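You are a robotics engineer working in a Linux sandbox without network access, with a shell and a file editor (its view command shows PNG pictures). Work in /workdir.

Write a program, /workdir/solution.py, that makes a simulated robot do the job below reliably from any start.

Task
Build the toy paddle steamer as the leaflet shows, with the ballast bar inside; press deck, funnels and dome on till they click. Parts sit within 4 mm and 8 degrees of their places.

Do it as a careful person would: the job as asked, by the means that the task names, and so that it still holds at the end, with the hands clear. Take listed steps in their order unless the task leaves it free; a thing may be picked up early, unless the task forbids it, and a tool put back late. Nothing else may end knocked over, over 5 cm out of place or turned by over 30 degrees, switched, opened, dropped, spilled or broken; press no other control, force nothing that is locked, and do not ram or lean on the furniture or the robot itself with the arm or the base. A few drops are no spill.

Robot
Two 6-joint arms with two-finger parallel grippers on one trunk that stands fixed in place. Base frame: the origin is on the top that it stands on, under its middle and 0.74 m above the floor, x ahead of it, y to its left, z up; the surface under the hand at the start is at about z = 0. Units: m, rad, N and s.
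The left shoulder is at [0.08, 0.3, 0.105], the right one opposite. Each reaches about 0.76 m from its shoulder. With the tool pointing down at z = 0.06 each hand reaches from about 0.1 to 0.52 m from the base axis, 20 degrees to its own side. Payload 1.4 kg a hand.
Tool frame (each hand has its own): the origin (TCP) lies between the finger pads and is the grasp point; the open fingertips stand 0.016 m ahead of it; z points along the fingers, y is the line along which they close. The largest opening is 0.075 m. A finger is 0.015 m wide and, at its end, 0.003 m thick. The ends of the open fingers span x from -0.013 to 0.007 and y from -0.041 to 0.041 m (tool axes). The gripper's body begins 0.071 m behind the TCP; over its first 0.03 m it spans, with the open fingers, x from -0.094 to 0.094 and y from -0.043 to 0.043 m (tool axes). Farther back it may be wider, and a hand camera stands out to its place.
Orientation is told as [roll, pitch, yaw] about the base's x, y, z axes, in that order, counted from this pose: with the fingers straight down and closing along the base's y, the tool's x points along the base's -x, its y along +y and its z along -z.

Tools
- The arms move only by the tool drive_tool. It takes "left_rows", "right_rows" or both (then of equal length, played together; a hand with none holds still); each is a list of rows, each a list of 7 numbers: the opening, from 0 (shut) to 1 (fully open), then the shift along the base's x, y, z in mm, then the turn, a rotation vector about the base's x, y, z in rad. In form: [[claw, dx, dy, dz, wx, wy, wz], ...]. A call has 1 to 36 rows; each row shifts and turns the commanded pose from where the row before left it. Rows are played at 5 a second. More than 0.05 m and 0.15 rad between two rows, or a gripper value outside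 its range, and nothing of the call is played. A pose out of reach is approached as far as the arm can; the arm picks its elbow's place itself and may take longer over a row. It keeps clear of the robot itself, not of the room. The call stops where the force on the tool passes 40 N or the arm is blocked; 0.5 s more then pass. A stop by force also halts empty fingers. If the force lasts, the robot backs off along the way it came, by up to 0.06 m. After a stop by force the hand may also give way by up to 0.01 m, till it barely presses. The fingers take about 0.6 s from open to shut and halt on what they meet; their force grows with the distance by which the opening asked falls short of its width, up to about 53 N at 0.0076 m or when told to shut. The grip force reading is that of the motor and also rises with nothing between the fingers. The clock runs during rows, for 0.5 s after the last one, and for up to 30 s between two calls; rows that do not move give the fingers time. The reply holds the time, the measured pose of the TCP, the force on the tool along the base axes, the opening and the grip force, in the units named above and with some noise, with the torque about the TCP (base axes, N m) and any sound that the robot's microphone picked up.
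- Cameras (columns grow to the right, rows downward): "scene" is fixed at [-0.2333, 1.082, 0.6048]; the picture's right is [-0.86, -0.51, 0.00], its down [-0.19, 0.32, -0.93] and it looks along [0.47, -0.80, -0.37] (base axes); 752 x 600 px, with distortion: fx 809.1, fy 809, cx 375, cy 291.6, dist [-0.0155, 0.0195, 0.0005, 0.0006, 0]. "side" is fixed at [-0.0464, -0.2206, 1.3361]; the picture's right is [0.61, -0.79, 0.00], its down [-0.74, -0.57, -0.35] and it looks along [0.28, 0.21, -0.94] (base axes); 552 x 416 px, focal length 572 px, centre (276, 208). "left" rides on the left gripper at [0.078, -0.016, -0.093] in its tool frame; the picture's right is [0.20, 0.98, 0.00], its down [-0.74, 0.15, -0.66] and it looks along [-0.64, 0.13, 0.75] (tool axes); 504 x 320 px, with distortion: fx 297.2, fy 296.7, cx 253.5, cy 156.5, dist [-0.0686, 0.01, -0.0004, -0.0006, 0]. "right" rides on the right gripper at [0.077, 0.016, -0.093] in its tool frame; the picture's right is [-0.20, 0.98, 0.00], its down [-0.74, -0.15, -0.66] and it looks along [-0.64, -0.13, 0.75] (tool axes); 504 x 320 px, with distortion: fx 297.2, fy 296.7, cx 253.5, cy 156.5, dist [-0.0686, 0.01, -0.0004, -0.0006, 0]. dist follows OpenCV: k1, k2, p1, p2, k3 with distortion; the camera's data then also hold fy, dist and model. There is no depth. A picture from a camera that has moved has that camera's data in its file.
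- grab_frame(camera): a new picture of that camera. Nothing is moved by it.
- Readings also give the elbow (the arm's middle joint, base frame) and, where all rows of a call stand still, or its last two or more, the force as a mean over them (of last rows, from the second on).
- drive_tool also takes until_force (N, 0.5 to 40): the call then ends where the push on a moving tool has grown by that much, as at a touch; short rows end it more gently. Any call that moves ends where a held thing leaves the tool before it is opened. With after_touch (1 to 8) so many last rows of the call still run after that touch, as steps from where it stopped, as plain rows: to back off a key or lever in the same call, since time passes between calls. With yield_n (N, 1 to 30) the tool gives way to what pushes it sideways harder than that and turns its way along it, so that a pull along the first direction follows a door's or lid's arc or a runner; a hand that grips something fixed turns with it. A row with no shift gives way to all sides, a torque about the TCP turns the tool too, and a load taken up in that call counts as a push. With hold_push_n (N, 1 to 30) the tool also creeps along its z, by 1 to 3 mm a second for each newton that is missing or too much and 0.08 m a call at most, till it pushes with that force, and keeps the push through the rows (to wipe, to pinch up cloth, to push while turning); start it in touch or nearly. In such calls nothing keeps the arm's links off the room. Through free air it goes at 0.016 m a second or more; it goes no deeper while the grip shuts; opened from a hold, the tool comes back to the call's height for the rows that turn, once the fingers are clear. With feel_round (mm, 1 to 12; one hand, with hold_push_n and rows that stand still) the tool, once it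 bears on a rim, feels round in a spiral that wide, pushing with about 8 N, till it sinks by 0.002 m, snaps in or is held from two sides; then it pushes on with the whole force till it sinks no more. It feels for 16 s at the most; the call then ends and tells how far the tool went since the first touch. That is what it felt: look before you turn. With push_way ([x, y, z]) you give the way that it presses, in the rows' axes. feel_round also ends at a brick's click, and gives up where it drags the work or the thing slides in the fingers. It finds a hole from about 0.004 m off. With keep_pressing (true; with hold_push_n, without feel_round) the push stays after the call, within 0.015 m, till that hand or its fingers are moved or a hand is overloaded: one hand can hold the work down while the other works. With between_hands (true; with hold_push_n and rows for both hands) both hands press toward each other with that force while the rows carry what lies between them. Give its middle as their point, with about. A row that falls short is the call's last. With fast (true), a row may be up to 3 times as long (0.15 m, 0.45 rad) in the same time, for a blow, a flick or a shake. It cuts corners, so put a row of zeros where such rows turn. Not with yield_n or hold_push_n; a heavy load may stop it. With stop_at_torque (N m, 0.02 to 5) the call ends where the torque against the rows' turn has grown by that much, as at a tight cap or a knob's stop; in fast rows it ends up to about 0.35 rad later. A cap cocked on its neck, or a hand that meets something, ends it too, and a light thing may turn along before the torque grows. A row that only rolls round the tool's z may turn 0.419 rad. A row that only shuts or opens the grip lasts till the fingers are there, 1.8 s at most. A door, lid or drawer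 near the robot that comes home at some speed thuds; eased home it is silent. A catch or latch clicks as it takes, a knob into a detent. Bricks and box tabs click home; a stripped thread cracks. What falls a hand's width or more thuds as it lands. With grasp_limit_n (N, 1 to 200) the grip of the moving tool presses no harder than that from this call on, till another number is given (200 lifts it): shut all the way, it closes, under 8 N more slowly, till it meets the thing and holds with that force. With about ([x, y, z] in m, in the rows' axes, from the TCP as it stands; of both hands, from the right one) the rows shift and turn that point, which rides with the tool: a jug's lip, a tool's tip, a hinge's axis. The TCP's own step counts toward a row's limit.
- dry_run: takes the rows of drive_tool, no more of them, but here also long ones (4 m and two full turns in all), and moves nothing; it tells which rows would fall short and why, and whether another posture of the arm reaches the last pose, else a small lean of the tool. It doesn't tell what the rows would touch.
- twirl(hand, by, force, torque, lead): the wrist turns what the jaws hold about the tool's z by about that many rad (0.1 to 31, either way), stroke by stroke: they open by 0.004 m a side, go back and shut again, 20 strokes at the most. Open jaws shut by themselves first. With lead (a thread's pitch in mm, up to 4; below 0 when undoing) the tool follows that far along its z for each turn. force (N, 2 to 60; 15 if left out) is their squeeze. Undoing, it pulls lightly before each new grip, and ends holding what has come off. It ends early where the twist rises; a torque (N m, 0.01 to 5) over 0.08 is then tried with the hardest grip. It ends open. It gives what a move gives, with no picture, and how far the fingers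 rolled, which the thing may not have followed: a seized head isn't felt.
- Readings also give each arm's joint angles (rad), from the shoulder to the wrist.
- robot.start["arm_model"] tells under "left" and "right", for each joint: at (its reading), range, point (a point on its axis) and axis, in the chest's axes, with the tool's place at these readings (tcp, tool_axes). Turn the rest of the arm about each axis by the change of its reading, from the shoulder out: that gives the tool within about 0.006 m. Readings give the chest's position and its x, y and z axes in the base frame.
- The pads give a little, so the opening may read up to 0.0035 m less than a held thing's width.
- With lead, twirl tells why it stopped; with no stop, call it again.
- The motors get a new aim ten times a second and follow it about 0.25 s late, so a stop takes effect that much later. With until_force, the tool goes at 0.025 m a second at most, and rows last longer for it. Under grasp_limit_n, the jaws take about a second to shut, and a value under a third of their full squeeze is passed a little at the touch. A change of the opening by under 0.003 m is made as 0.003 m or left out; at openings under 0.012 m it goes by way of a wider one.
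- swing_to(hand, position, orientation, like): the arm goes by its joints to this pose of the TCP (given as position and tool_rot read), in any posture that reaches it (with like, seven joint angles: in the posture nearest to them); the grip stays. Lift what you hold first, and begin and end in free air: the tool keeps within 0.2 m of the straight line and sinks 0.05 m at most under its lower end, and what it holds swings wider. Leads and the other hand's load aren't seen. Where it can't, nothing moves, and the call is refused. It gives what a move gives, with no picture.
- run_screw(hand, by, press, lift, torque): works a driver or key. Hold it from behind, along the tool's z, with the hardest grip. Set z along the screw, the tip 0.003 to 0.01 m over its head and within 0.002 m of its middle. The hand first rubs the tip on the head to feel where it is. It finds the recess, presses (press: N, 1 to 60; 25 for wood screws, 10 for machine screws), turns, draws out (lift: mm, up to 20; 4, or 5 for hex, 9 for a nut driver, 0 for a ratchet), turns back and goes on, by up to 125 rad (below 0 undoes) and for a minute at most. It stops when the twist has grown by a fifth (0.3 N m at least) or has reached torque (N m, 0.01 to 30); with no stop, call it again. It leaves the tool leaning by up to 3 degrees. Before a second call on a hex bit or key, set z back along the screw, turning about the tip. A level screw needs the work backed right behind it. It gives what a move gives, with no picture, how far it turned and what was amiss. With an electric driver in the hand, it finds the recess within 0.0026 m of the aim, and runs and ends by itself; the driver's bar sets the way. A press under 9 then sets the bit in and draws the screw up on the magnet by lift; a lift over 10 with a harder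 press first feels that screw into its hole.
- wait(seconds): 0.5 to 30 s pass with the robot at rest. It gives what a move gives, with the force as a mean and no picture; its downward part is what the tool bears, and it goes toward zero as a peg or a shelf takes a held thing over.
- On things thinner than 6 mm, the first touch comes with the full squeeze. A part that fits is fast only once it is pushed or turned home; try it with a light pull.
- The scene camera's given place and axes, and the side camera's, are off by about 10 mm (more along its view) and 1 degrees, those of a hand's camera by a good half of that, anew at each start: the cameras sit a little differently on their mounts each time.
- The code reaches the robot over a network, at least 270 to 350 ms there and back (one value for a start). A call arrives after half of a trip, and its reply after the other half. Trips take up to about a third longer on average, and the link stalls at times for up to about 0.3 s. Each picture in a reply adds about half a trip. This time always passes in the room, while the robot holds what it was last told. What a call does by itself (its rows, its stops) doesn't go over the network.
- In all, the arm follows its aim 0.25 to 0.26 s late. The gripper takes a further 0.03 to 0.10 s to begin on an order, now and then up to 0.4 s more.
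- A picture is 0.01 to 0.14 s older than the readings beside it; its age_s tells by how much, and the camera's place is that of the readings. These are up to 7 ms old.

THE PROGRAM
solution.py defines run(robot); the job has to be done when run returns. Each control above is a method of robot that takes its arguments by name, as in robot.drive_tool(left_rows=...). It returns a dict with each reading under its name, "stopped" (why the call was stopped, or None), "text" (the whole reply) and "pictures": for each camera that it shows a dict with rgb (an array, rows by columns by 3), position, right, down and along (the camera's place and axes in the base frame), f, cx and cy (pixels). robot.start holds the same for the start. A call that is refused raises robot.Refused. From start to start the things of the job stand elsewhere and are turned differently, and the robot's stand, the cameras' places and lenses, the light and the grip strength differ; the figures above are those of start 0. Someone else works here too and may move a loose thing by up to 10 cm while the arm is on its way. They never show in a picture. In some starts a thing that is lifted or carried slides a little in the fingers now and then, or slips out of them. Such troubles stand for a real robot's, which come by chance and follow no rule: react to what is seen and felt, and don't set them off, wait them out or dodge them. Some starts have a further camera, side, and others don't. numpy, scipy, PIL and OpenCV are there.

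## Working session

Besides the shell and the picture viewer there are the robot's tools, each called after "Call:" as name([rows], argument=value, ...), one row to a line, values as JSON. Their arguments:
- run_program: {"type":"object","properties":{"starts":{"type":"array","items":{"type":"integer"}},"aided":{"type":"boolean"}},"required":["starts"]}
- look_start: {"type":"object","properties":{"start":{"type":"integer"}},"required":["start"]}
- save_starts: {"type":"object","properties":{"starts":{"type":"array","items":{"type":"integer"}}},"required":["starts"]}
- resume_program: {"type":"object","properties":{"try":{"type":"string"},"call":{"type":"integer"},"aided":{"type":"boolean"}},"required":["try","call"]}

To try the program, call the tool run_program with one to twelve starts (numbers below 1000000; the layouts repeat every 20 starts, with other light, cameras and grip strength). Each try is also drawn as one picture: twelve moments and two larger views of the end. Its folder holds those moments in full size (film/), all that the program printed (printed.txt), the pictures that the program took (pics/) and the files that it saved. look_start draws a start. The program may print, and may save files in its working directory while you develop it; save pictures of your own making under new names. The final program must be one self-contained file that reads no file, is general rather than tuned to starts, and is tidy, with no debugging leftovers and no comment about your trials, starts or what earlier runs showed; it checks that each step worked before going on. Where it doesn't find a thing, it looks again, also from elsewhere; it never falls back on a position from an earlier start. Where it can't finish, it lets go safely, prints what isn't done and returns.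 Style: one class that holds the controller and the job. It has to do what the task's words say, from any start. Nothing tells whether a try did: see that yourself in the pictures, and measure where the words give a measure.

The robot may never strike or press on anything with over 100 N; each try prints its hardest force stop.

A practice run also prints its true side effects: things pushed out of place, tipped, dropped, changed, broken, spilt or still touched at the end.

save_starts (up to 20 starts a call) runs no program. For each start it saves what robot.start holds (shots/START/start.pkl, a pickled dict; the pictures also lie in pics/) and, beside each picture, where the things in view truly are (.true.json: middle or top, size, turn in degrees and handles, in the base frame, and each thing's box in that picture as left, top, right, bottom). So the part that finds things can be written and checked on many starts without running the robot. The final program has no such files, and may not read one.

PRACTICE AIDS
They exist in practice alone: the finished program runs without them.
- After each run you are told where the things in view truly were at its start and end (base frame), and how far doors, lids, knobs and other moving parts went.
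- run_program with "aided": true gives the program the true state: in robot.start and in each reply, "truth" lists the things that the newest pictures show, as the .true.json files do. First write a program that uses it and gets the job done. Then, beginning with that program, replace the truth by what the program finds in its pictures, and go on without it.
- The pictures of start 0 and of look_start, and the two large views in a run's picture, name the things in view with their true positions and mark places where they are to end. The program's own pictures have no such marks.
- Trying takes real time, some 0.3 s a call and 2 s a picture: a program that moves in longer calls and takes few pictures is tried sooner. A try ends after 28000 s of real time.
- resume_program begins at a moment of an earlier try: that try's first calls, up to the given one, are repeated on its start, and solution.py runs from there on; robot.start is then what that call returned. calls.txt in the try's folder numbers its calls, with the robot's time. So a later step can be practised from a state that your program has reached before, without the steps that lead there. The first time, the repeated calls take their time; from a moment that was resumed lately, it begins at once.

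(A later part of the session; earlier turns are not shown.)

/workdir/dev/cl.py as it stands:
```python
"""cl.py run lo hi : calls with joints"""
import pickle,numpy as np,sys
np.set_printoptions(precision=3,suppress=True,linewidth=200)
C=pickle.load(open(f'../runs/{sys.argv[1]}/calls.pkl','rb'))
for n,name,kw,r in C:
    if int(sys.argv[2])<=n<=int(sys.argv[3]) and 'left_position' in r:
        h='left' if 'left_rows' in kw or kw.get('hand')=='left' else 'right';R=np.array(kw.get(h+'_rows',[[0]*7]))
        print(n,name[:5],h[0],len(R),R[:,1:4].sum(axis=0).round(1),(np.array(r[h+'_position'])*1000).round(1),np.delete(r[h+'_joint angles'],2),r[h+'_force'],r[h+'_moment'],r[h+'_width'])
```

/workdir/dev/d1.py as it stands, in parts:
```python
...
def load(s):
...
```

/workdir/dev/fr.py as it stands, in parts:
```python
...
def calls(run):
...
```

```bash
cd /workdir && ls runs/029_start131 && awk '/> mount rear funnel/,/> mount wheelhouse/' runs/029_start131/log.txt | grep -v "line_up\|glide\|fall_in" | sed -E 's/ +/ /g' | cut -c1-215 | head -120
```

```text
calls.pkl
calls.txt
film
film.png
log.txt
pics
printed.txt
snap
solution.py
> mount rear funnel #387 t=803
 > locate rear funnel #387 t=803
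 look left rear funnel #391 hull:0.95/2/184 barrel:0.95/3/13 roof:0.96/4/117 funnel:0.90/4/88
 look left rear funnel #394 hull:0.90/2/449 deck:0.48/1/45 lifebu:0.80/1/14 barrel:0.77/0/12 cabin:0.82/5/131 roof:0.59/2/54 funnel:0.82/2/74
 recognise rear funnel #394 0.84:62@362,-88 0.75:45@362,-88
 examine rear funnel #394x7 True [382.1 -98.5 20. ] y64 t90 truth [382. -99. 20.] y-117 t90 est-true [0.1 0.5 0. ]
 plan rear funnel #396x2 right cost 3.97 w22 tilt 18 stop None
 > pick_up rear funnel #396 t=828
 look right #398 hull:0.86/2/138 deck:0.68/26/27 funnel:0.81/3/130 funnel:0.83/3/122
 look right #401 hull:0.71/2/251 !deck:0.30/6/6 funnel:0.83/7/164 funnel:0.81/3/171
 set_opening right 0 #410 F[-0.6 -0.2 -0.7] w21.1 g50
 > carry right deck #411 t=857
 > enter right 0.0125 #412 t=865
 look right #413 deck:0.84/1/21 roof:0.95/3/18 funnel:0.81/5/131 | inhand [1.6 0.1 0.6] [-0.7 7.7 3.1] off [-2.1 4.5 26.5] 9
 look right #415 deck:0.71/0/20 roof:0.62/1/33 funnel:0.77/5/132 | inhand [1.6 0.1 0.5] [-0. 8.9 0.2] off [-55.9 -26.5 27.1] 23
 look right #417 funnel:0.81/4/132 | inhand [1.5 0. 0.6] [-1. 10.6 4.5] off [49.7 33.6 31.6] 18
 EXC enter right 0.0125 RuntimeError('the boat is not where it was')
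> recover #417 t=876
 > clear_off #417 t=876
 set_opening right 0 #419 F[-2.1 1.2 2.8] w21.1 g50
 > check_boat #420 t=884
 look left #423 hull:0.75/0/333 wheel:0.69/2/70 deck:0.85/1/56 lifebu:0.74/1/38 cabin:0.66/0/58 roof:0.82/5/120
 look left #426 hull:0.74/5/444 wheel:0.88/1/65 deck:0.81/0/55 lifebu:0.84/0/35 cabin:0.88/1/90 roof:0.84/1/123
 look left #429 hull:0.71/3/212 wheel:0.66/2/74 deck:0.56/1/39 lifebu:0.66/0/16 cabin:0.42/0/42 roof:0.67/0/73
 look left #432 hull:0.85/2/346 wheel:0.63/0/15 deck:0.80/0/51 lifebu:0.74/0/22 barrel:0.54/0/36 cabin:0.89/2/87 roof:0.89/1/119
> mount rear funnel #432 t=906
 > carry right deck #432 t=906
 > enter right 0.0125 #434 t=917
 look right #435 deck:0.80/3/14 funnel:0.82/4/132 | inhand [ 1.4 -0. 0.5] [ 0.5 10.9 -2.2] off [-0.6 2.3 28.8] 21
 look right #437 deck:0.78/2/16 funnel:0.84/4/130 | inhand [ 1.4 -0.1 0.4] [ 0.7 8.2 -3.2] off [-53.2 -28.6 29. ] 34
 look right #439 funnel:0.80/4/139 | inhand [ 1.3 -0. 0.6] [ 0.6 9.1 -2.8] off [51. 31.1 33.4] 21
 EXC enter right 0.0125 RuntimeError('the boat is not where it was')
> recover #439 t=927
 > clear_off #439 t=927
 set_opening right 0 #441 F[-0.3 -0.6 2.5] w21.1 g50
 > check_boat #442 t=935
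 look left #445 hull:0.82/1/421 wheel:0.71/1/30 deck:0.84/0/44 barrel:0.56/0/24 cabin:0.85/1/91 roof:0.88/2/120
 look left #448 hull:0.88/5/227 wheel:0.70/0/27 deck:0.87/0/60 lifebu:0.84/0/42 !cabin:0.41/0/26 roof:0.91/1/123
 look left #451 hull:0.80/1/336 wheel:0.60/1/100 deck:0.55/0/42 lifebu:0.87/1/14 cabin:0.87/1/72 roof:0.77/0/102
 look left #454 hull:0.73/4/451 wheel:0.80/1/64 deck:0.77/0/49 lifebu:0.84/0/36 cabin:0.88/0/84 roof:0.84/0/124
 > survey #454 t=957
 look left #456 
 look left #458 hull:0.93/0/43 wheel:0.85/0/10 roof:0.96/0/22
 look left #460 hull:0.89/3/180 wheel:0.62/0/29 deck:0.85/0/35 lifebu:0.72/0/27 !cabin:0.37/0/18 roof:0.88/1/43
 look left #462 hull:0.84/2/187 wheel:0.71/0/34 deck:0.85/0/29 lifebu:0.83/0/28 !cabin:0.14/0/12 roof:0.76/0/20
 look left #464 hull:0.75/0/68 wheel:0.79/0/19
 > find_parts #465 t=984
 recognise dome #465 
 recognise mast #465 0.27:-7t@593,599 0.18:-11t@567,592
 recognise wheelhouse #465 0.34:-4@301,110 0.42:-4t@191,278 0.34:-6@252,117 0.25:-8@276,266
 recognise front funnel #465 0.83:19@358,-120 0.37:-6@225,515 0.36:-6@253,548 0.35:-7@235,525
 > put_aside right #465 t=984
 > carry right #465 t=984
 > set_down right #466 t=991
 look right #467 funnel:0.92/4/135 | inhand [ 1.4 -0.1 0.3] [ 0.5 10.2 -2.1] off [290.1 9.4 -68.9] 1580
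 sink right #471x3 False left 30.9 F[-3.6 1.4 8.1] w21.1
 > let_go right #471 t=999
 set_opening right 0.0311 #473 F[-2. 1.7 -0.4] w31.0 g0
> mount rear funnel #474 t=1005
 > locate rear funnel #474 t=1005
 look right rear funnel #477 mast:0.89/0/96
 look right rear funnel #480 hull:0.84/0/125 dome:1.00/1/33 mast:0.91/0/34
 recognise rear funnel #480 0.89:89@299,-295
 examine rear funnel #480x6 True [ 299.8 -317.3 20. ] y0 t90 truth [ 299. -318. 20.] y-180 t90 est-true [ 0.8 0.7 -0. ]
 plan rear funnel #481 right cost 2.95 w22 tilt 30 stop None
 > pick_up rear funnel #481 t=1013
 look right #483 funnel:0.90/1/115 dome:0.96/1/30
 look right #486 funnel:0.76/2/141 mast:0.83/0/12
 set_opening right 0 #488 F[-1.3 1.8 1.6] w20.8 g50
 > carry right deck #489 t=1034
 > enter right 0.0125 #491 t=1043
 look right #492 deck:0.61/1/32 roof:0.44/2/111 funnel:0.80/1/98 | inhand [-0. -0.1 0.2] [ 1.1 3.4 -1.8] off [-1. 0.5 26.2] 14
 look right #499 deck:0.62/0/36 roof:0.62/3/149 funnel:0.81/1/97 | inhand [-0. -0.1 0.3] [ 1.5 6.7 -2.5] off [-0.2 0. 19.6] 11
 sink right 0.1221 #501x2 True left -1.0 F[-0.8 -0.8 -0.1] w20.8
 look right #502 wheel:0.89/0/21 deck:0.71/5/37 cabin:0.87/1/17 roof:0.77/3/265 funnel:0.74/0/98 | inhand [ 0. -0.1 0.1] [ 0.1 2.3 -0.2] off [-0.7 0.3 6.6] 41
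 sink right 0.1136 #505x3 False left 1.9 F[-4. -6.9 3. ] w20.8
 look right #506 wheel:0.73/1/37 deck:0.87/3/37 cabin:0.89/2/96 roof:0.88/4/258 funnel:0.79/0/102 | inhand [ 0.1 -0. 0.1] [ 1.2 4.2 -1.9] off [-1.2 0.2 1.2] 57
 foot_error rear funnel #506 [-0.1 -0.4 1.9] turn [-26.3 -51. -5.4] truth [293. -26. 109.] y-150 t3 est-true [-1. 0.2 -0.6]
 > press right rear funnel #506 t=1065
 drive right #507 [282.5 -26.2 112. ] F[-1.4 -0.4 10.4] w20.8
 drive right #508 [281.2 -25.6 108.8] F[ 0.6 -0.1 16. ] w20.8
 drive right #509 [279.5 -26.5 104.6] F[ 0. -0.6 19.4] w20.8
 drive right #510 [285.1 -26.2 115.2] F[-0.7 -4. 1.5] w20.8
 > let_go right #510 t=1078
 set_opening right 0.0308 #512 F[ 0.3 -2.8 -2.9] w30.7 g0
 look right #514 deck:0.57/1/15 roof:0.74/9/173 funnel:0.81/0/119
 look right #518 hull:0.64/6/330 wheel:0.72/5/54 deck:0.62/6/94 lifebu:0.75/0/12 barrel:0.76/13/87 cabin:0.96/2/112 roof:0.91/1/217 funnel:0.95/0/129
 inspect rear funnel right #518x5 None off [ 0.1 -0. 1.1] 2 [293.1 -26. 108.3] y-88 t0 truth [293. -26. 108.] y-151 t0 est-true [0.1 0. 0.3]
 > press_home rear funnel #518 t=1092
 look right #520 hull:0.71/1/109 wheel:0.73/1/58 deck:0.85/0/31 lifebu:0.86/0/18 roof:0.86/0/78 funnel:0.92/0/150
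 look right #523 hull:0.60/5/164 wheel:0.70/0/57 deck:0.89/1/33 lifebu:0.77/0/18 roof:0.84/2/87 funnel:0.91/1/161
 sink right #527x3 False left 145.8 F[-1.7 -3.1 2.1] w14.4
 > press right rear funnel #527 t=1107
 drive right #528 [294.4 -21.4 145.3] F[ 0. 0.9 13.7] w14.4
 drive right #529 [294.7 -21.9 144.6] F[-2. -3.2 15.6] w14.4
 drive right #530 [294. -21.4 144. ] F[-1.5 -1.8 21. ] w14.4
 drive right #531 [293.6 -22.4 139.3] F[-0.7 -0.9 24. ] w14.4
 drive right #532 [292. -21.1 138.2] F[-0.1 -0.9 27.3] w14.4
 drive right #533 [292.4 -21.4 137.7] F[-1.4 -0.7 33.6] w14.4
 drive right #534 [294.9 -22. 146.3] F[-1.1 -2.3 3.7] w14.4
 look right #536 hull:0.71/1/126 wheel:0.73/2/59 deck:0.89/0/34 lifebu:0.79/0/16 roof:0.87/0/82 funnel:0.92/1/149
 look right #539 hull:0.72/1/235 deck:0.75/5/53 lifebu:0.73/1/34 cabin:0.59/1/73 roof:0.71/1/147 funnel:0.94/0/124
 inspect rear funnel right #539x4 None off [-0. -0. 0.9] 1 [293.8 -26.1 108.1] y-88 t0 truth [293. -27. 108.] y-151 t0 est-true [0.8 0.9 0.1]
> mount rear funnel #539 t=1128
 > press_home rear funnel #539 t=1128
 look right #541 hull:0.88/2/87 wheel:0.81/1/43 deck:0.80/0/59 lifebu:0.92/0/35 barrel:0.90/2/26 roof:0.82/1/119 funnel:0.90/0/151
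 look right #544 hull:0.86/0/88 wheel:0.75/1/51 deck:0.71/1/58 lifebu:0.89/0/40 barrel:0.88/3/37 roof:0.80/1/129 funnel:0.85/0/156
 sink right #551x3 False left 146.1 F[-5.2 -5.7 0.1] w15.4
 > press right rear funnel #551 t=1149
 drive right #552 [296.9 -25.4 145. ] F[-3.1 -3.2 10.5] w15.4
 drive right #553 [296.4 -25.1 144.5] F[-1.9 -2.6 15.8] w15.4
 drive right #554 [296.4 -25.3 144. ] F[-0.9 -1.5 20.5] w15.4
 drive right #555 [296.3 -25.8 138.9] F[-1.2 -1.7 24.7] w15.4
 drive right #556 [295.6 -26.1 138.3] F[-0.4 -2.5 28.7] w15.4
 drive right #557 [294.9 -25.6 137.8] F[-0.8 -2.5 31.4] w15.0
 drive right #558 [297.1 -25.7 146.2] F[2.7 2.5 8.3] w15.4
 look right #560 hull:0.89/1/90 wheel:0.77/1/44 deck:0.82/1/56 lifebu:0.92/0/35 barrel:0.88/1/24 roof:0.82/1/117 funnel:0.85/0/152
 look right #563 hull:0.82/2/111 wheel:0.65/0/43 deck:0.96/1/56 barrel:0.85/4/34 roof:0.86/3/179 funnel:0.89/1/113
 inspect rear funnel right #563x4 None off [ 0.1 -0.2 1.1] 4 [293.2 -26. 108.3] y-88 t0 truth [293. -26. 108.] y-151 t0 est-true [ 0.2 -0. 0.3]
> mount rear funnel #563 t=1170
```

```bash
cd /workdir/dev && export OMP_NUM_THREADS=1 && python - <<'E'
import pickle,glob,collections
C=pickle.load(open('../runs/029_start131/calls.pkl','rb'))
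for n,name,kw,r in C:
    if 'heard' in r:print(n,name,r['t'],r['heard'],r.get('right_force'),r.get('left_force'))
K=collections.Counter()
for f in glob.glob('../runs/02[1-9]*/calls.pkl'):
    for n,name,kw,r in pickle.load(open(f,'rb')):
        if 'heard' in r:K[name,str(r['heard'])]+=1
print(K)
E
python cl.py 029_start131 500 512;python cl.py 029_start131 527 534; awk '/> mount rear funnel #563/,/> mount wheelhouse/' ../runs/029_start131/log.txt | grep -A9 "> press right" | cut -c1-100
```

```text
190 drive_tool 424.8 snap [-1.1, -0.7, -5.0] [1.9, -2.3, 12.8]
618 drive_tool 1280.8 snap [-3.2, -8.1, 2.5] [-0.6, 0.9, -1.0]
621 drive_tool 1284.4 pop [-0.8, -1.6, -1.3] [-0.5, 1.7, -1.3]
639 drive_tool 1315.8 snap [2.4, 2.6, 14.2] [0.4, 3.2, -1.1]
726 drive_tool 1474.3 snap [-1.3, -1.8, 17.0] [0.7, 1.7, -0.9]
Counter({('drive_tool', 'snap'): 220, ('drive_tool', 'thud'): 6, ('drive_tool', 'pop'): 1})
500 drive r 4 [  0.6   1.3 -12. ] [282.3 -21.8 142.2] [ 1.175 -0.195  2.203  0.325  2.325  0.524] [-0.7, -1.1, 1.7] [-0.03, 0.02, 0.0] 0.0208
501 drive r 4 [ 0.2  0.7 -5.7] [282.7 -21.7 135.2] [ 1.175 -0.173  2.203  0.325  2.325  0.522] [-0.8, -0.8, -0.1] [-0.02, 0.04, -0.04] 0.0208
503 drive r 4 [ 0.2 -0.1 -7.4] [282.7 -21.  131. ] [ 1.175 -0.161  2.203  0.325  2.325  0.524] [-1.3, -2.7, 0.9] [-0.03, 0.1, 0.05] 0.0208
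504 drive r 4 [ 0.   0.5 -3.9] [282.3 -20.5 130.5] [ 1.176 -0.157  2.203  0.325  2.327  0.524] [-1.9, -5.5, 3.1] [-0.07, 0.16, 0.05] 0.0208
505 drive r 4 [-0.3  0.6 -3.5] [283.1 -20.6 129.6] [ 1.176 -0.152  2.199  0.325  2.332  0.524] [-4.0, -6.9, 3.0] [0.02, 0.14, 0.04] 0.0208
507 drive r 15 [-31.6 -39.3 -52.4] [281.3 -19.9 125.4] [ 1.178 -0.145  2.203  0.328  2.327  0.538] [-1.4, -0.4, 10.4] [0.48, -0.48, 0.05] 0.0208
508 drive r 6 [-12.2 -15.2 -17.6] [280.2 -19.3 122.2] [ 1.182 -0.138  2.204  0.328  2.321  0.541] [0.6, -0.1, 16.0] [0.54, -0.43, 0.1] 0.0208
509 drive r 6 [-12.6 -16.4 -15.4] [278.7 -20.1 118. ] [ 1.182 -0.133  2.211  0.33   2.318  0.541] [0.0, -0.6, 19.4] [0.62, -0.46, 0.1] 0.0208
510 drive r 13 [52.5 70.5 87.6] [283.2 -19.3 129.1] [ 1.18  -0.147  2.199  0.321  2.34   0.543] [-0.7, -4.0, 1.5] [0.09, -0.06, 0.03] 0.0208
511 drive r 5 [ 4.4  0.8 11.2] [283.6 -19.7 129.6] [ 1.18  -0.147  2.199  0.321  2.344  0.545] [-1.1, -3.3, -1.7] [0.12, -0.05, 0.09] 0.0208
512 drive r 2 [0. 0. 0.] [283.6 -19.7 129.6] [ 1.18  -0.147  2.199  0.321  2.344  0.545] [0.3, -2.8, -2.9] [0.04, -0.02, 0.01] 0.0307
527 drive r 4 [ 0.3  0.2 -3.1] [299.6 -12.8 152.2] [ 0.902  0.365  1.267  1.286  1.564 -0.255] [-1.7, -3.1, 2.1] [-0.03, 0.08, 0.0] 0.0144
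528 drive r 6 [-11.1  -9.4 -20.2] [298.5 -12.2 151.4] [ 0.904  0.367  1.269  1.286  1.56  -0.255] [0.0, 0.9, 13.7] [-0.06, 0.06, -0.02] 0.0144
529 drive r 4 [ -3.3  -3.2 -11. ] [298.6 -12.6 150.6] [ 0.902  0.368  1.271  1.288  1.559 -0.257] [-2.0, -3.2, 15.6] [-0.06, 0.08, -0.04] 0.0144
530 drive r 3 [ -3.5  -3.3 -10.8] [298.1 -12.2 150. ] [ 0.904  0.37   1.271  1.286  1.559 -0.257] [-1.5, -1.8, 21.0] [-0.06, 0.16, -0.05] 0.0144
531 drive r 4 [ -3.8  -3.5 -10.5] [297.5 -13.  145.2] [ 0.902  0.379  1.278  1.288  1.557 -0.257] [-0.7, -0.9, 24.0] [-0.04, 0.11, -0.04] 0.0144
532 drive r 3 [ -1.8  -1.4 -10.4] [296.4 -12.  144.1] [ 0.906  0.38   1.278  1.286  1.557 -0.257] [-0.1, -0.9, 27.3] [-0.05, 0.16, 0.03] 0.0144
533 drive r 3 [ -3.8  -3.5 -10.1] [296.6 -12.2 143.5] [ 0.906  0.382  1.279  1.286  1.555 -0.257] [-1.4, -0.7, 33.6] [-0.09, 0.17, 0.03] 0.0144
534 drive r 9 [22.9 23.7 79.3] [299.  -12.1 152.7] [ 0.904  0.367  1.265  1.288  1.564 -0.257] [-1.1, -2.3, 3.7] [0.08, 0.07, -0.06] 0.0144
  > press right rear funnel #574 t=1194
   drive right #575 [292.1 -25.4 145. ] F[-2.8 -1.3 11.1] w14.7
   drive right #576 [292.  -25.4 144.1] F[-1.9 -1.3 16.8] w14.4
   drive right #577 [291.3 -25.2 143.5] F[-3.6 -0.8 20.6] w14.4
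   drive right #578 [291.2 -26.4 138.8] F[-1.3 -0.6 23.4] w14.4
   drive right #579 [292.2 -24.4 147.3] F[-1.5 -1.8  4.2] w14.4
  glide right #580 miss [-1.2 -0.1 -1.1 -1.   5.8  7.8] F[-0.1  0.1 -2. ] w14.7
   look right #581 hull:0.95/3/194 wheel:0.76/1/8 deck:0.77/0/73 lifebu:0.84/1/52 roof:0.91/0/107 fu
   look right #584 hull:0.74/1/115 wheel:0.58/1/27 deck:0.95/1/38 roof:0.94/3/111 funnel:0.95/1/113
  inspect rear funnel right #584x4 None off [-0.2 -0.1  0.8] 10 [293.2 -26.  108. ] y-88 t1 truth [2
--
 > press right front funnel #619 t=1281
  drive right #620 [291.6 -66.5 112.4] F[ 0.4  0.2 -0.8] w20.8
 > let_go right #620 t=1283
   !! 621 None ['heard: pop']
  set_opening right 0.0308 #622 F[ 0.1 -0.9 -1.4] w30.7 g0
  glide right #623 miss [ 0.8 -0.1 -0.6 -8.2  2.2 -2.1] F[ 2.1 -1.6 -3.8] w30.7
  look right #624 hull:0.82/4/39 barrel:0.92/2/56 roof:0.75/5/179 funnel:0.86/1/113 funnel:0.87/1/11
  look right #627 hull:0.68/1/199 wheel:0.76/0/33 deck:0.82/1/23 cabin:0.95/3/77 roof:0.80/9/137 fun
 inspect front funnel right #627x4 None off [0.3 0.  2.2] 1 [298.9 -65.5 109.4] y-86 t0 truth [299. 
 > press_home front funnel #627 t=1294
--
  > press right front funnel #638 t=1314
   !! 639 None ['heard: snap']
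   drive right #639 [299.9 -60.9 144.8] F[ 2.4  2.6 14.2] w15.4
   drive right #640 [300.  -61.4 145.8] F[0.7 1.3 3.1] w15.4
  glide right #641 miss [-0.1 -0.5 -0.9 -5.5  0.7  0.9] F[-0.5 -0.7 -4.1] w15.4
   look right #642 hull:0.67/2/130 wheel:0.73/0/28 deck:0.90/0/19 cabin:1.00/0/13 roof:0.77/1/99 fun
   look right #645 hull:0.92/2/209 deck:0.66/3/38 barrel:0.89/0/16 cabin:0.97/1/106 roof:0.83/6/163 
  inspect front funnel right #645x4 None off [-0.1 -0.2  0.9] 1 [299.1 -65.3 108.1] y-86 t0 truth [2
> mount wheelhouse #645 t=1325
```

```bash
cd /workdir/dev && export OMP_NUM_THREADS=1 && for s in 123 130 132; do echo == $s; grep -B3 "boat is not where" ../runs/029_start$s/log.txt | sed -E 's/ +/ /g;s/\| inhand.* off/ off/' | cut -c1-200; done; S=.45 python lk.py 029_start131 413 415 417 492
```

```text
== 123
 look right #1409 hull:0.70/3/113 !wheel:0.20/2/12 deck:0.98/1/19 !barrel:0.01/0/13 !cabin:0.04/0/13 !roof:0.33/2/108 !funnel:0.19/0/24 !wheelh:0.19/2/146 dome:0.62/2/55  off [ 6.4 -0. 26.1] 12
 look right #1411 hull:0.74/1/213 deck:0.50/0/23 !barrel:0.02/0/47 cabin:0.55/14/119 !roof:0.21/1/82 !funnel:0.05/0/86 !wheelh:0.13/1/172 dome:0.63/2/52  off [ -6.4 -60.5 32.4] 11
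 look right #1413 hull:0.83/2/149 !wheel:0.37/1/11 deck:0.72/0/12 !roof:0.41/1/85 !funnel:0.19/0/62 !funnel:0.06/2/88 !wheelh:0.22/2/170 dome:0.85/3/58  off [12.5 58.6 29.8] 16
 EXC enter right 0.0075 RuntimeError('the boat is not where it was')
== 130
 look right #638 hull:0.86/1/133 !deck:0.26/1/12 cabin:0.69/9/48 roof:0.71/3/91 funnel:0.84/1/37 funnel:0.92/1/134 wheelh:0.87/2/181  off [-15.9 -49. 49.4] 70
 > fall_in_step right #639 t=1249
 look right #641 !hull:0.08/21/84 !deck:0.02/0/21 !roof:0.10/2/121 !funnel:0.14/0/60 !funnel:0.08/2/129 wheelh:0.80/1/185  off [ 3.2 57.1 41.3] 101
 EXC enter right 0.0115 RuntimeError('the boat is not where it was')
== 132
 look left #566 !hull:0.14/0/68 !deck:0.25/0/50 !roof:0.34/1/70 funnel:0.68/7/89  off [ 5.3 0.2 27.3] 36
 look left #568 !hull:0.25/1/57 deck:0.69/1/35 cabin:0.69/0/30 roof:0.88/2/107 funnel:0.88/8/90  off [21.7 59. 32.9] 35
 look left #570 !hull:0.24/1/57 !deck:0.07/0/62 !roof:0.09/1/118 funnel:0.79/1/110  off [-10. -55.3 36.3] 52
 EXC enter left 0.0125 RuntimeError('the boat is not where it was')
--
 look left #588 !hull:0.28/6/68 !deck:0.17/0/30 roof:0.44/0/72 funnel:0.78/3/98  off [ 2.7 0.1 24. ] 13
 look left #590 !hull:0.42/2/97 deck:0.75/1/43 cabin:0.77/0/42 roof:0.84/2/113 funnel:0.93/0/102  off [19.1 59.5 26.3] 13
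 look left #592 !hull:0.40/1/64 !deck:0.14/0/47 !roof:0.27/1/136 funnel:0.90/0/106  off [-13. -57.1 29.8] 7
 EXC enter left 0.0125 RuntimeError('the boat is not where it was')
--
 look left #698 !deck:0.24/0/35 !roof:0.34/0/81 funnel:0.74/0/76  off [-0.5 1.4 31.4] 13
 look left #700 !hull:0.32/1/77 deck:0.69/0/40 cabin:0.67/0/32 roof:0.84/1/109 funnel:0.73/0/76  off [14.6 58.9 36.1] 22
 look left #702 !hull:0.30/1/66 !deck:0.14/0/55 !roof:0.19/1/119 funnel:0.78/0/76  off [-16.7 -56.2 38.2] 14
 EXC enter left 0.0125 RuntimeError('the boat is not where it was')
413 deck:0.84/1/21 roof:0.95/3/18 funnel:0.81/5/131
415 deck:0.71/0/20 roof:0.62/1/33 funnel:0.77/5/132
417 funnel:0.81/4/132
492 deck:0.61/1/32 roof:0.44/2/111 funnel:0.80/1/98
```

View /workdir/v/a.png

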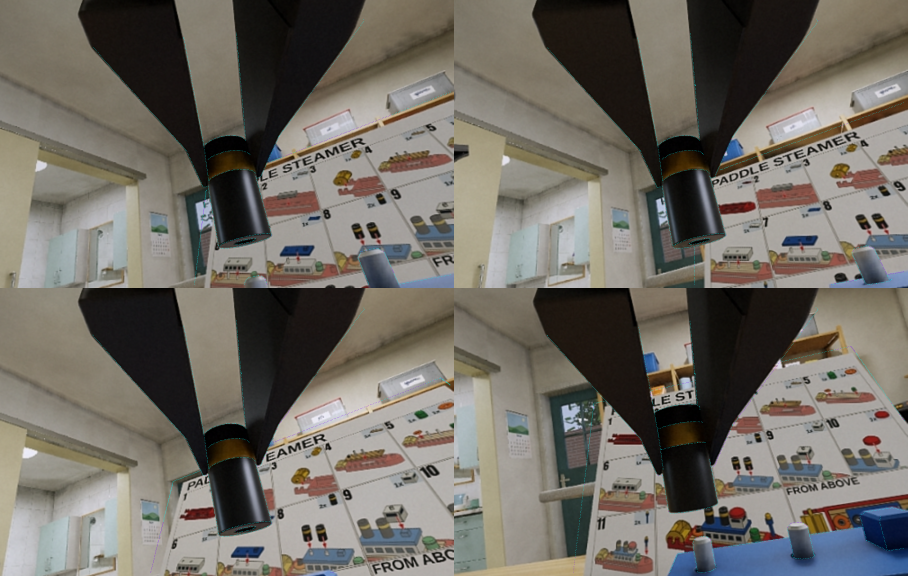

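```bash
cd /workdir; ls; wc -l src/*; ls runs | tail -20; ls runs/029_start131 | head -20; ls runs/029_start131/pics | wc -l
```

```text
dev
pics
runs
shots
solution.py
src
start0
v
   300 src/a_geo.py
   119 src/b_parts.py
   178 src/c_kit.py
   427 src/d_vision.py
   200 src/e_filter.py
   307 src/f_find.py
   211 src/g_move.py
   108 src/h_plan.py
   412 src/i_job.py
  2262 total
026_start108
026_start109
026_start110
026_start116
026_start119
027_start121
027_start122
028_start121
029_start123
029_start124
029_start125
029_start126
029_start127
029_start128
029_start129
029_start130
029_start131
029_start132
029_start133
029_start141
calls.pkl
calls.txt
film
film.png
log.txt
pics
printed.txt
snap
solution.py
408
```

```bash
cd /workdir; cat src/i_job.py
```

```text
    # -----------------------------------------------------------------------------------------
    # Handling a part
    # -----------------------------------------------------------------------------------------

    def widest_opening(self, arm, part, tools, least, most, margin):
        """How wide the fingers can stand open at these poses and keep that far off all but the part."""
        surroundings = self.surroundings(part)
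        for opening in np.minimum(np.linspace(most, least, 5).round(3), FULL_OPENING):
            centres, radii = hand_balls(opening)
            placed = apply(tools, centres)
            room = np.minimum(surroundings.query(placed)[0] - margin, self.height_of(placed))
            if (room > radii).all() and self.own_room(arm, tools, opening).min() > 2 * margin:
                break
        return opening

    def approach(self, arm, part, tool, opening):
        """Brings the open fingers to a pose on a part, with a look from above and one from close by."""
        clear = backed_off(part, tool)
        above = lifted(self.pose_of(part) @ clear, [0, 0.02, 0.04])
        wide = self.widest_opening(arm, part, above, opening, FULL_OPENING, 0.008)
        self.travel(arm, self.posture_for(arm, above[0]), wide)
        self.look(arm)
        if not part.seen:
            raise RuntimeError(f"the {part.name} is not where it was")
        arm.claw = opening / FULL_OPENING
        self.glide(arm, self.pose_of(part) @ clear)
        arm.way_out = self.pose_of(arm)
        self.glide(arm, self.pose_of(part) @ tool @ shift([0, 0, -0.003]), stride=0.003)
        self.look(arm)
        if part.seen is False:
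            raise RuntimeError(f"the {part.name} is not between the fingers")
        tips = PAD + np.outer([-0.5, 0.5], [0, opening, 0])
        self.line_up(arm, self.posture_for(arm, self.pose_of(part) @ tool), tips, 0.001)

    def withdraw(self, arm):
        """Takes the open fingers back along their own length."""
        way_out, arm.way_out = arm.way_out, None
        if way_out is not None:
            self.glide(arm, way_out, stride=0.004)

    def pick_up(self, part, plan):
        """Grips a part, checks the grip by its width, and lifts it."""
        arm, tool = plan.arm, self.pose_of(part) @ plan.tool
        part.failed_grasps.append(tool)     # it has failed if the part is planned for here again
        way_in = tool @ shift(np.outer([0, 0.015, 0.03], DOWN))
        opening = self.widest_opening(arm, part, way_in, plan.width + JAW_PLAY, plan.width + 2.6 * JAW_PLAY, 0.004)
        self.approach(arm, part, plan.tool, opening)
        self.set_opening(arm, 0)
        if not -0.004 < arm.opening - plan.width < 0.002:
            self.set_opening(arm, max(arm.opening, plan.width) + JAW_PLAY)
            raise RuntimeError(f"the fingers did not close on the {part.name}")
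        missed = vector_of(inverse(plan.tool) @ self.relative(part, arm))
        arm.hold = inverse(plan.tool @ motion(missed * [1, 0, 1, 0, 1, 0]))
        arm.load, arm.way_out, arm.taken_from = part, None, self.pose_of(part)
        arm.chances = 2 if plan.stop is None else 1
        self.note_stand(part)
        self.put(part, arm, self.pose_of(arm) @ arm.hold, IN_HAND, tool)
        self.glide(arm, lifted(self.pose_of(arm), max(part.mouths[0] + HOVER, 0.025)), stride=0.003)

    def note_stand(self, part):
        """The holder that a part is taken from stays behind as an obstacle."""
        if part.in_stand:
            pose = self.pose_of(part) @ inverse(part.rests[0])
            place = shift([*pose[:2, 3], BOARD_TOP]) @ turn(Z, np.arctan2(-pose[0, 1], pose[1, 1]))
            self.fixtures.append((part.stand, inverse(self.pose_of(self.board)) @ place))
            part.in_stand, part.shape = False, part.bare

    def handiest(self, arm, carrier, places):
        """Of places for the load on a carrier or the board, the one that suits the arm best, if any does."""
        part = arm.load
        places = (places[:, None] @ part.twins).reshape(-1, 4, 4)
        tools = self.pose_of(carrier) @ places @ inverse(arm.hold)
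        widths = np.full(len(tools), round(arm.opening, 3))
        low, high = (0, part.mouths[0]) if carrier else (0.002, 0.002)
        costs = self.awkwardness(arm, lifted(tools, low), widths, high, self.surroundings(part),
                                 carrier and part.clicks)
        return places[costs.argmin()] if np.isfinite(costs.min()) else None

    def carry(self, arm, carrier, places):
        """Takes the load to well above the handiest of some places, and gives that place."""
        part, place = arm.load, self.handiest(arm, carrier, places)
        if place is None:
            raise RuntimeError(f"the {part.name} cannot be put down the way it is held")
        heights = (part.mouths[0] if carrier else 0.002) + np.arange(0.016, 0.07, 0.004)
        above = lifted(self.pose_of(carrier) @ place @ inverse(arm.hold), heights)
        room = np.minimum(self.clearance(arm, above, self.surroundings(part)), 0.008)
        self.travel(arm, self.posture_for(arm, above[room.argmax()]))
        arm.carried_as = arm.hold
        return place

    def tool_for(self, arm, place):
        """Where the tool has to be for its load to be at a place on its carrier."""
        return self.pose_of(arm.load.carrier) @ place @ self.relative(arm.load, arm)

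    def watch(self, arm):
        """Looks at the load and the boat; gives how much more of the boat's outline is found than missed."""
        part = arm.load
        self.look(arm)
        if part.seen is False or gap(part, arm.hold, arm.carried_as) > max(0.006, 0.15 * part.shape.radius):
            raise RuntimeError(f"the {part.name} has shifted in the fingers")
        return sum(thing.fit.length * (1 if thing.seen else -1)
                   for thing in self.things if self.aboard(thing) and thing.seen is not None)

    def sight_boat(self, arm):
        """Makes sure of where the boat is; a load that hides it is held out to either side."""
        if self.watch(arm) > WELL_SEEN:
            return
        back, tool, found = arm.q, self.pose_of(arm), 0
        for side in (0.06, -0.06):
            self.travel(arm, self.posture_for(arm, lifted(tool, HOVER) @ shift([0, side, 0])))
            found += self.watch(arm)
        if found < WELL_SEEN:
            raise RuntimeError("the boat is not where it was")
        self.travel(arm, back)

    def hover(self, arm, place):
        """Lines the load up by sight just above a place on its carrier.

        Only the shoulder is left to move for the last millimetres, which keeps the aim.
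        """
        tolerance = np.array([0.1 * MM + 0.35 * arm.load.play] * 2 + [HOVER / 2])
        self.sight_boat(arm)
        aside = (self.tool_for(arm, place) - self.pose_of(arm))[:3, 3] * [1, 1, 0]
        if norm(aside) > 0.004:
            self.glide(arm, shift(aside) @ self.pose_of(arm))
        for leniency in (1.2, 1.3, 1.5, 1.8, 2.2):
            goal = dipped(arm.side, self.posture_for(arm, self.tool_for(arm, place)), -HOVER)
            points = apply(self.relative(arm, arm.load), foot_of(arm.load, place))
            if norm(misses(arm.side, arm.q, goal, points, tolerance)).max() < leniency:
                return
            self.line_up(arm, goal, points, tolerance)
            self.watch(arm)

    def foot_error(self, part, place):
        """How far the middle of a part's foot is beside a place, and its highest corner above it."""
        errors = apply(self.relative(part.carrier, part) - place, foot_of(part, place))
        return np.r_[errors[:, :2].mean(axis=0), errors[:, 2].max()]

    def bottom_out(self, arm, seat, depth):
        """Slides the load down a fit of that depth till it rests; tells whether it is seen in its seat."""
        part, level = arm.load, self.tool_for(arm, seat)[2, 3]
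        left = self.pose_of(arm)[2, 3] - level
        if left > 0.008:
            self.glide(arm, lifted(self.pose_of(arm), 0.003 - left), stride=0.0025)
        self.sink(arm, level)
        self.unsettle(self.hull, TOUCHED)
        self.look(arm)
        return self.foot_error(part, seat)[2] < max(0.003 + 0.002 * part.clicks, 0.4 * depth)

    def enter(self, arm, seat, height):
        """Taps the load on a mouth above its seat, here and there, till it goes in.

        Each tap that fails rules out the spots where it began and ended.  It also shows by how much
        the camera misjudges the height, and so the distance along its line of sight.
        """
        part, mouth = arm.load, lifted(seat, height)
        spots = part.play * np.mgrid[-5:5.1:0.25, -5:5.1:0.25, 0:1].reshape(3, -1).T
        open_yet, aim, biases = np.ones(len(spots)), np.zeros(3), [np.zeros(3)] * 2
        for _ in range(MOST_TAPS):
            self.hover(arm, shift(aim) @ mouth)
            above, hold = arm.q, arm.hold
            entered = self.sink(arm, self.tool_for(arm, mouth)[2, 3] - min(0.45 * height, 0.004))
            self.unsettle(self.hull, TOUCHED)
            self.look(arm)
            pushed_up = apply(self.pose_of(arm) @ (arm.hold - hold), foot_of(part, seat))[:, 2].mean()
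            if entered and pushed_up < 0.002:
                if height > part.mouths[-1] or self.bottom_out(arm, seat, height):
                    return
            error = self.foot_error(part, mouth)
            sight = unit(mouth[:3, 3] - self.relative(part.carrier, arm.camera)[:3, 3])
            if abs(error[2]) < 0.004:
                biases.append(sight / min(sight[2], -0.4) * np.clip(error[2], -0.003, 0.003) * [1, 1, 0])
            for spot in (aim, error):
                open_yet *= 1 - 0.7 * np.exp(-(norm((spots - spot)[:, :2]) / part.play)**2)
            off = (spots - np.mean(biases, axis=0)) @ (np.eye(3) - 0.6 * np.outer(sight, sight))
            aim = spots[np.argmax(open_yet / (1 + (norm(off[:, :2]) / MM)**2)**2)]
            self.line_up(arm, above, PAD[None], 0.002)
        raise RuntimeError(f"the {part.name} does not go into its place")

    def ways_in(self, arm, seat):
        """For each corner of a pocket, the handiest first: the two ways to it and the load's slanted pose."""
        part, mouth = arm.load, lifted(seat, arm.load.mouths[0])
        middle, options = apply(mouth, foot_of(part, mouth)).mean(axis=0), []
        for signs in np.array(list(product((1, -1), repeat=2))):
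            along, across = signs * part.slant
            place = (shift(middle - [*0.004 * signs, 0]) @ turn(Y, along) @ turn(X, -across)
                     @ shift(-middle) @ mouth)
            room = joint_room(self.readings_for(arm, self.tool_for(arm, place)))
            options.append((room, (self.pose_of(part.carrier)[:3, :2] * signs).T, place))
        return [option[1:] for option in sorted(options, key=lambda option: -option[0])]

    def edge_in(self, arm, seat):
        """Dips a corner of the load into a pocket, walks it against two walls and lowers the rest."""
        part = arm.load
        for (along, across), place in self.ways_in(arm, seat):
            self.sight_boat(arm)
            self.glide(arm, self.tool_for(arm, lifted(place, HOVER)), stride=0.003)
            self.watch(arm)
            tool = self.tool_for(arm, place)
            self.glide(arm, tool, stride=0.003)
            for way in (along, across):
                self.shuffle(arm, tool, way)
                tool[:3, 3] = self.pose_of(arm)[:3, 3] + 0.002 * way
            felt = shift(self.foot_error(part, seat) * [1, 1, 0]) @ seat
            self.glide(arm, self.tool_for(arm, felt), stride=0.004, bias=0.002 * (along + across))
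            if self.bottom_out(arm, seat, part.mouths[0]):
                return
            self.glide(arm, lifted(self.pose_of(arm), 2 * HOVER), stride=0.003)
        raise RuntimeError(f"the {part.name} does not go into its place")

    def set_down(self, arm, pose):
        """Lowers the load onto the board, at a pose that it has been carried to, and lets go."""
        self.look(arm)
        self.glide(arm, lifted(pose @ self.relative(arm.load, arm), 0.005), stride=0.004)
        self.sink(arm)
        self.let_go(arm)

    def press(self, arm, part):
        """Pushes straight down, harder and harder, till the part clicks or the fingers slide."""
        slack, height = self.slack(arm), self.pose_of(arm)[2, 3]
        for push in range(15, 51, 5):
            if part.clicked or norm(arm.force) > 33 or self.pose_of(arm)[2, 3] < height - 0.008:
                break
            self.drive(arm, [slack + push_lead(arm.side, arm.q, push)], pace=0.15, grasp_limit_n=200)
        self.drive(arm, [self.slack(arm)], pace=0.3)

    def let_go(self, arm):
        part, pose = arm.load, self.pose_of(arm.load)
        self.drive(arm, [self.slack(arm)], pace=0.1)
        arm.load, arm.way_out = None, pose @ backed_off(part, self.relative(part, arm))
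        self.put(part, None, pose, LYING_ANYHOW)
        self.set_opening(arm, arm.opening + JAW_PLAY)
        self.withdraw(arm)

    def press_home(self, part):
        """Presses a part that lies in its place down with the fingertips."""
        heading, tilt = np.mgrid[0:2 * HALF:HALF / 12, -0.8:0.81:0.1].reshape(2, -1)
        tools = turn(Z, heading) @ turn(Y, tilt) @ FINGERS_DOWN
        touch = np.where(tools[:, 2, :1] < 0.1, [5.9, 0, 13.7], [-6.8, 0, 12.4]) * MM
        tools = lifted(shift(part.pressed_at * [1, 0, 1]) @ tools @ shift(-touch), 0.004)
        placed, widths = self.pose_of(part) @ tools, np.full(len(tools), 2 * part.pressed_at[1])
        costs = np.array([self.awkwardness(arm, placed, widths, HOVER, self.surroundings(), True)
                          for arm in self.arms]) + self.tried_before(part.failed_grasps, placed)
        if np.isinf(costs.min()):
            raise RuntimeError(f"no hand can press on the {part.name}")
        arm, tool = self.arms[costs.min(axis=1).argmin()], tools[costs.min(axis=0).argmin()]
        part.failed_grasps.append(self.pose_of(part) @ tool)
        self.approach(arm, part, tool, widths[0])
        self.sink(arm)
        part.presses += 1
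        self.press(arm, part)
        self.withdraw(arm)
        self.inspect(part, arm)

    # -----------------------------------------------------------------------------------------
    # The job
    # -----------------------------------------------------------------------------------------

    def seat_of(self, part):
        return self.pose_of(part.carrier) @ part.seat

    def off_seat(self, part):
        """How far a part is from its place: a shift in its carrier's axes, and an angle."""
        pose = self.relative(part.carrier, part)
        turns = inverse(part.seat @ part.twins) @ pose
        angles = norm(vector_of(turns)[:, 3:])
        angle = np.arccos(min(turns[:, 2, 2].max(), 1)) if is_round(part) else angles.min()
        return point_of(pose - part.seat, part.shape.centre), angle

    def in_place(self, part):
        """The distance of shining steel is hard to judge, but it only lies low and level in its pocket."""
        offset, angle = self.off_seat(part)
        top, due = [apply(pose, part.shape.corners)[:, 2].max()
                    for pose in (self.relative(part.carrier, part), part.seat)]
        farthest, steepest = (0.007, 0.07) if is_steel(part) else (0.0035, 0.12)
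        return norm(offset[:2]) < farthest and abs(top - due) < 0.004 and angle < steepest

    def inspect(self, part, arm):
        """Looks at a part that was put on, from two sides; it counts as loose unless it sits in its place."""
        self.put(part, part.carrier, self.seat_of(part), RELEASED)
        self.unsettle(self.hull, TOUCHED)
        views = [self.look(arm)]
        sightings = int(bool(part.seen))
        while sightings < 2 and len(views) < 5:
            self.view_from_side(part, [arm], views)
            sightings += bool(part.seen)
            if part.seen is False and not part.clicked:
                self.put(part, part.carrier, self.seat_of(part), LYING_ANYHOW)
                sightings = int(bool(self.track(views[-1], part)))
        if not part.clicked and (sightings < 2 or not self.in_place(part)):
            self.put(part, None, self.pose_of(part), LYING_ANYHOW)

    def put_on(self, arm):
        """Takes the load to its seat, presses it if it has to click, lets go and looks at it."""
        part = arm.load
        seat = self.carry(arm, part.carrier, part.seat[None])
        if part.slant:
            self.edge_in(arm, seat)
        else:
            for height in part.mouths:
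                self.enter(arm, seat, height)
        if part.clicks:
            self.press(arm, part)
        self.let_go(arm)
        self.inspect(part, arm)

    def mount(self, part):
        """Brings a part from wherever it is to its seat, or to a stop on the way there."""
        if part.parent is None:
            self.locate(part)
            plan = self.plan(part)
            self.pick_up(part, plan)
            if plan.stop is not None:
                self.set_down(plan.arm, self.carry(plan.arm, None, plan.stop[None]))
        for arm in self.arms:
            if arm.load is part:
                self.put_on(arm)
        if self.aboard(part) and not self.done(part):
            self.press_home(part)
        if self.done(part):
            self.settle(part)

    def done(self, part):
        """A part that stays silent under three of the hardest presses can be pressed no further."""
        return self.aboard(part) and (part.clicked or not part.clicks or part.presses >= 3)

    def undone(self):
        return [part for part in self.parts if not self.done(part)]

    def check_boat(self):
        """Looks the boat over from several sides, and has a close look at what seems out of place."""
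        aboard = [part for part in self.parts if self.aboard(part)]
        held_down = [name for part in aboard for name in (part.carrier.name, part.covers)]
        views, doubts = [], np.zeros(len(aboard))
        for _ in range(4):
            self.view_boat(views)
            if self.hull.seen:
                doubts += [{None: 0, True: -1, False: 2}[part.seen] for part in aboard]
        for part, doubt in zip(aboard, doubts):
            if doubt > 0 and not part.clicked and part.name not in held_down:
                self.inspect(part, self.viewpoint(part, self.free_arms(), [])[0])

    def put_aside(self, arm):
        """Puts the load down at a free spot: squarely if the hand can manage that, else as it hangs."""
        stops = np.array(self.stops_for(arm.load, self.surroundings(arm.load)) or [arm.taken_from])
        if self.handiest(arm, None, stops) is None:
            tools = (shift(stops[::4, None, :3, 3]) @ ROUND[::3] @ FINGERS_DOWN).reshape(-1, 4, 4)
            lowest = apply(tools @ arm.hold, arm.load.shape.corners)[..., 2].min(axis=1)
            lowest = np.minimum(lowest, point_of(tools, TIP)[:, 2] - 0.002)
            stops = lifted(tools @ arm.hold, BOARD_TOP - lowest)
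        self.set_down(arm, self.carry(arm, None, stops))

    def clear_off(self):
        """Parks the arms, and notices a load that has fallen out of the fingers."""
        for arm in self.arms:
            if arm.load:
                self.set_opening(arm, 0)
            if arm.load and arm.opening < 0.003:
                part, pose, arm.load = arm.load, self.pose_of(arm.load), None
                fall = self.height_of(apply(pose, part.shape.corners)).min()
                self.put(part, None, lifted(pose, -fall), LYING_ANYHOW)
            self.withdraw(arm)
            self.travel(arm, PARKED)

    def recover(self):
        """After a mishap, finds out anew how things stand; a grip that has failed twice is given up."""
        self.clear_off()
        if self.at_work.parent is None:
            self.locate(self.at_work)       # first of all, as it may hide parts of the boat
        self.check_boat()
        if self.at_work.tries % 3 == 0:
            self.find_parts(self.survey())
        for arm in self.arms:
            arm.chances -= 1
            if arm.load and (arm.chances < 1 or arm.load is not self.undone()[0]):
                self.put_aside(arm)

    def work(self):
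        """Puts the parts on in the leaflet's order, till all are on or one has failed too often."""
        mishap = False
        while self.undone() and self.undone()[0].tries < MOST_TRIES:
            try:
                self.undone()[0].tries += 1
                if mishap:
                    self.recover()
                self.at_work, mishap = self.undone()[0], False
                self.mount(self.at_work)
                if not self.undone():
                    self.check_boat()
            except self.troubles as trouble:
                print(f"Mishap: {trouble}")
                mishap = True

    def build(self):
        try:
            self.get_bearings()
            self.fence_off()
            self.work()
        except self.troubles as trouble:
            print(f"Giving up: {trouble}")
        for arm in self.arms:
            with suppress(*self.troubles):
                self.clear_off()
                if arm.load:
                    self.put_aside(arm)
                    self.clear_off()
        left = [part.name for part in self.parts if not self.aboard(part) or part.clicks != part.clicked]
        print("Not on, or not heard to click: " + ", ".join(left) if left else "The steamer is built.")


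def run(robot):
    SteamerBuilder(robot).build()
```

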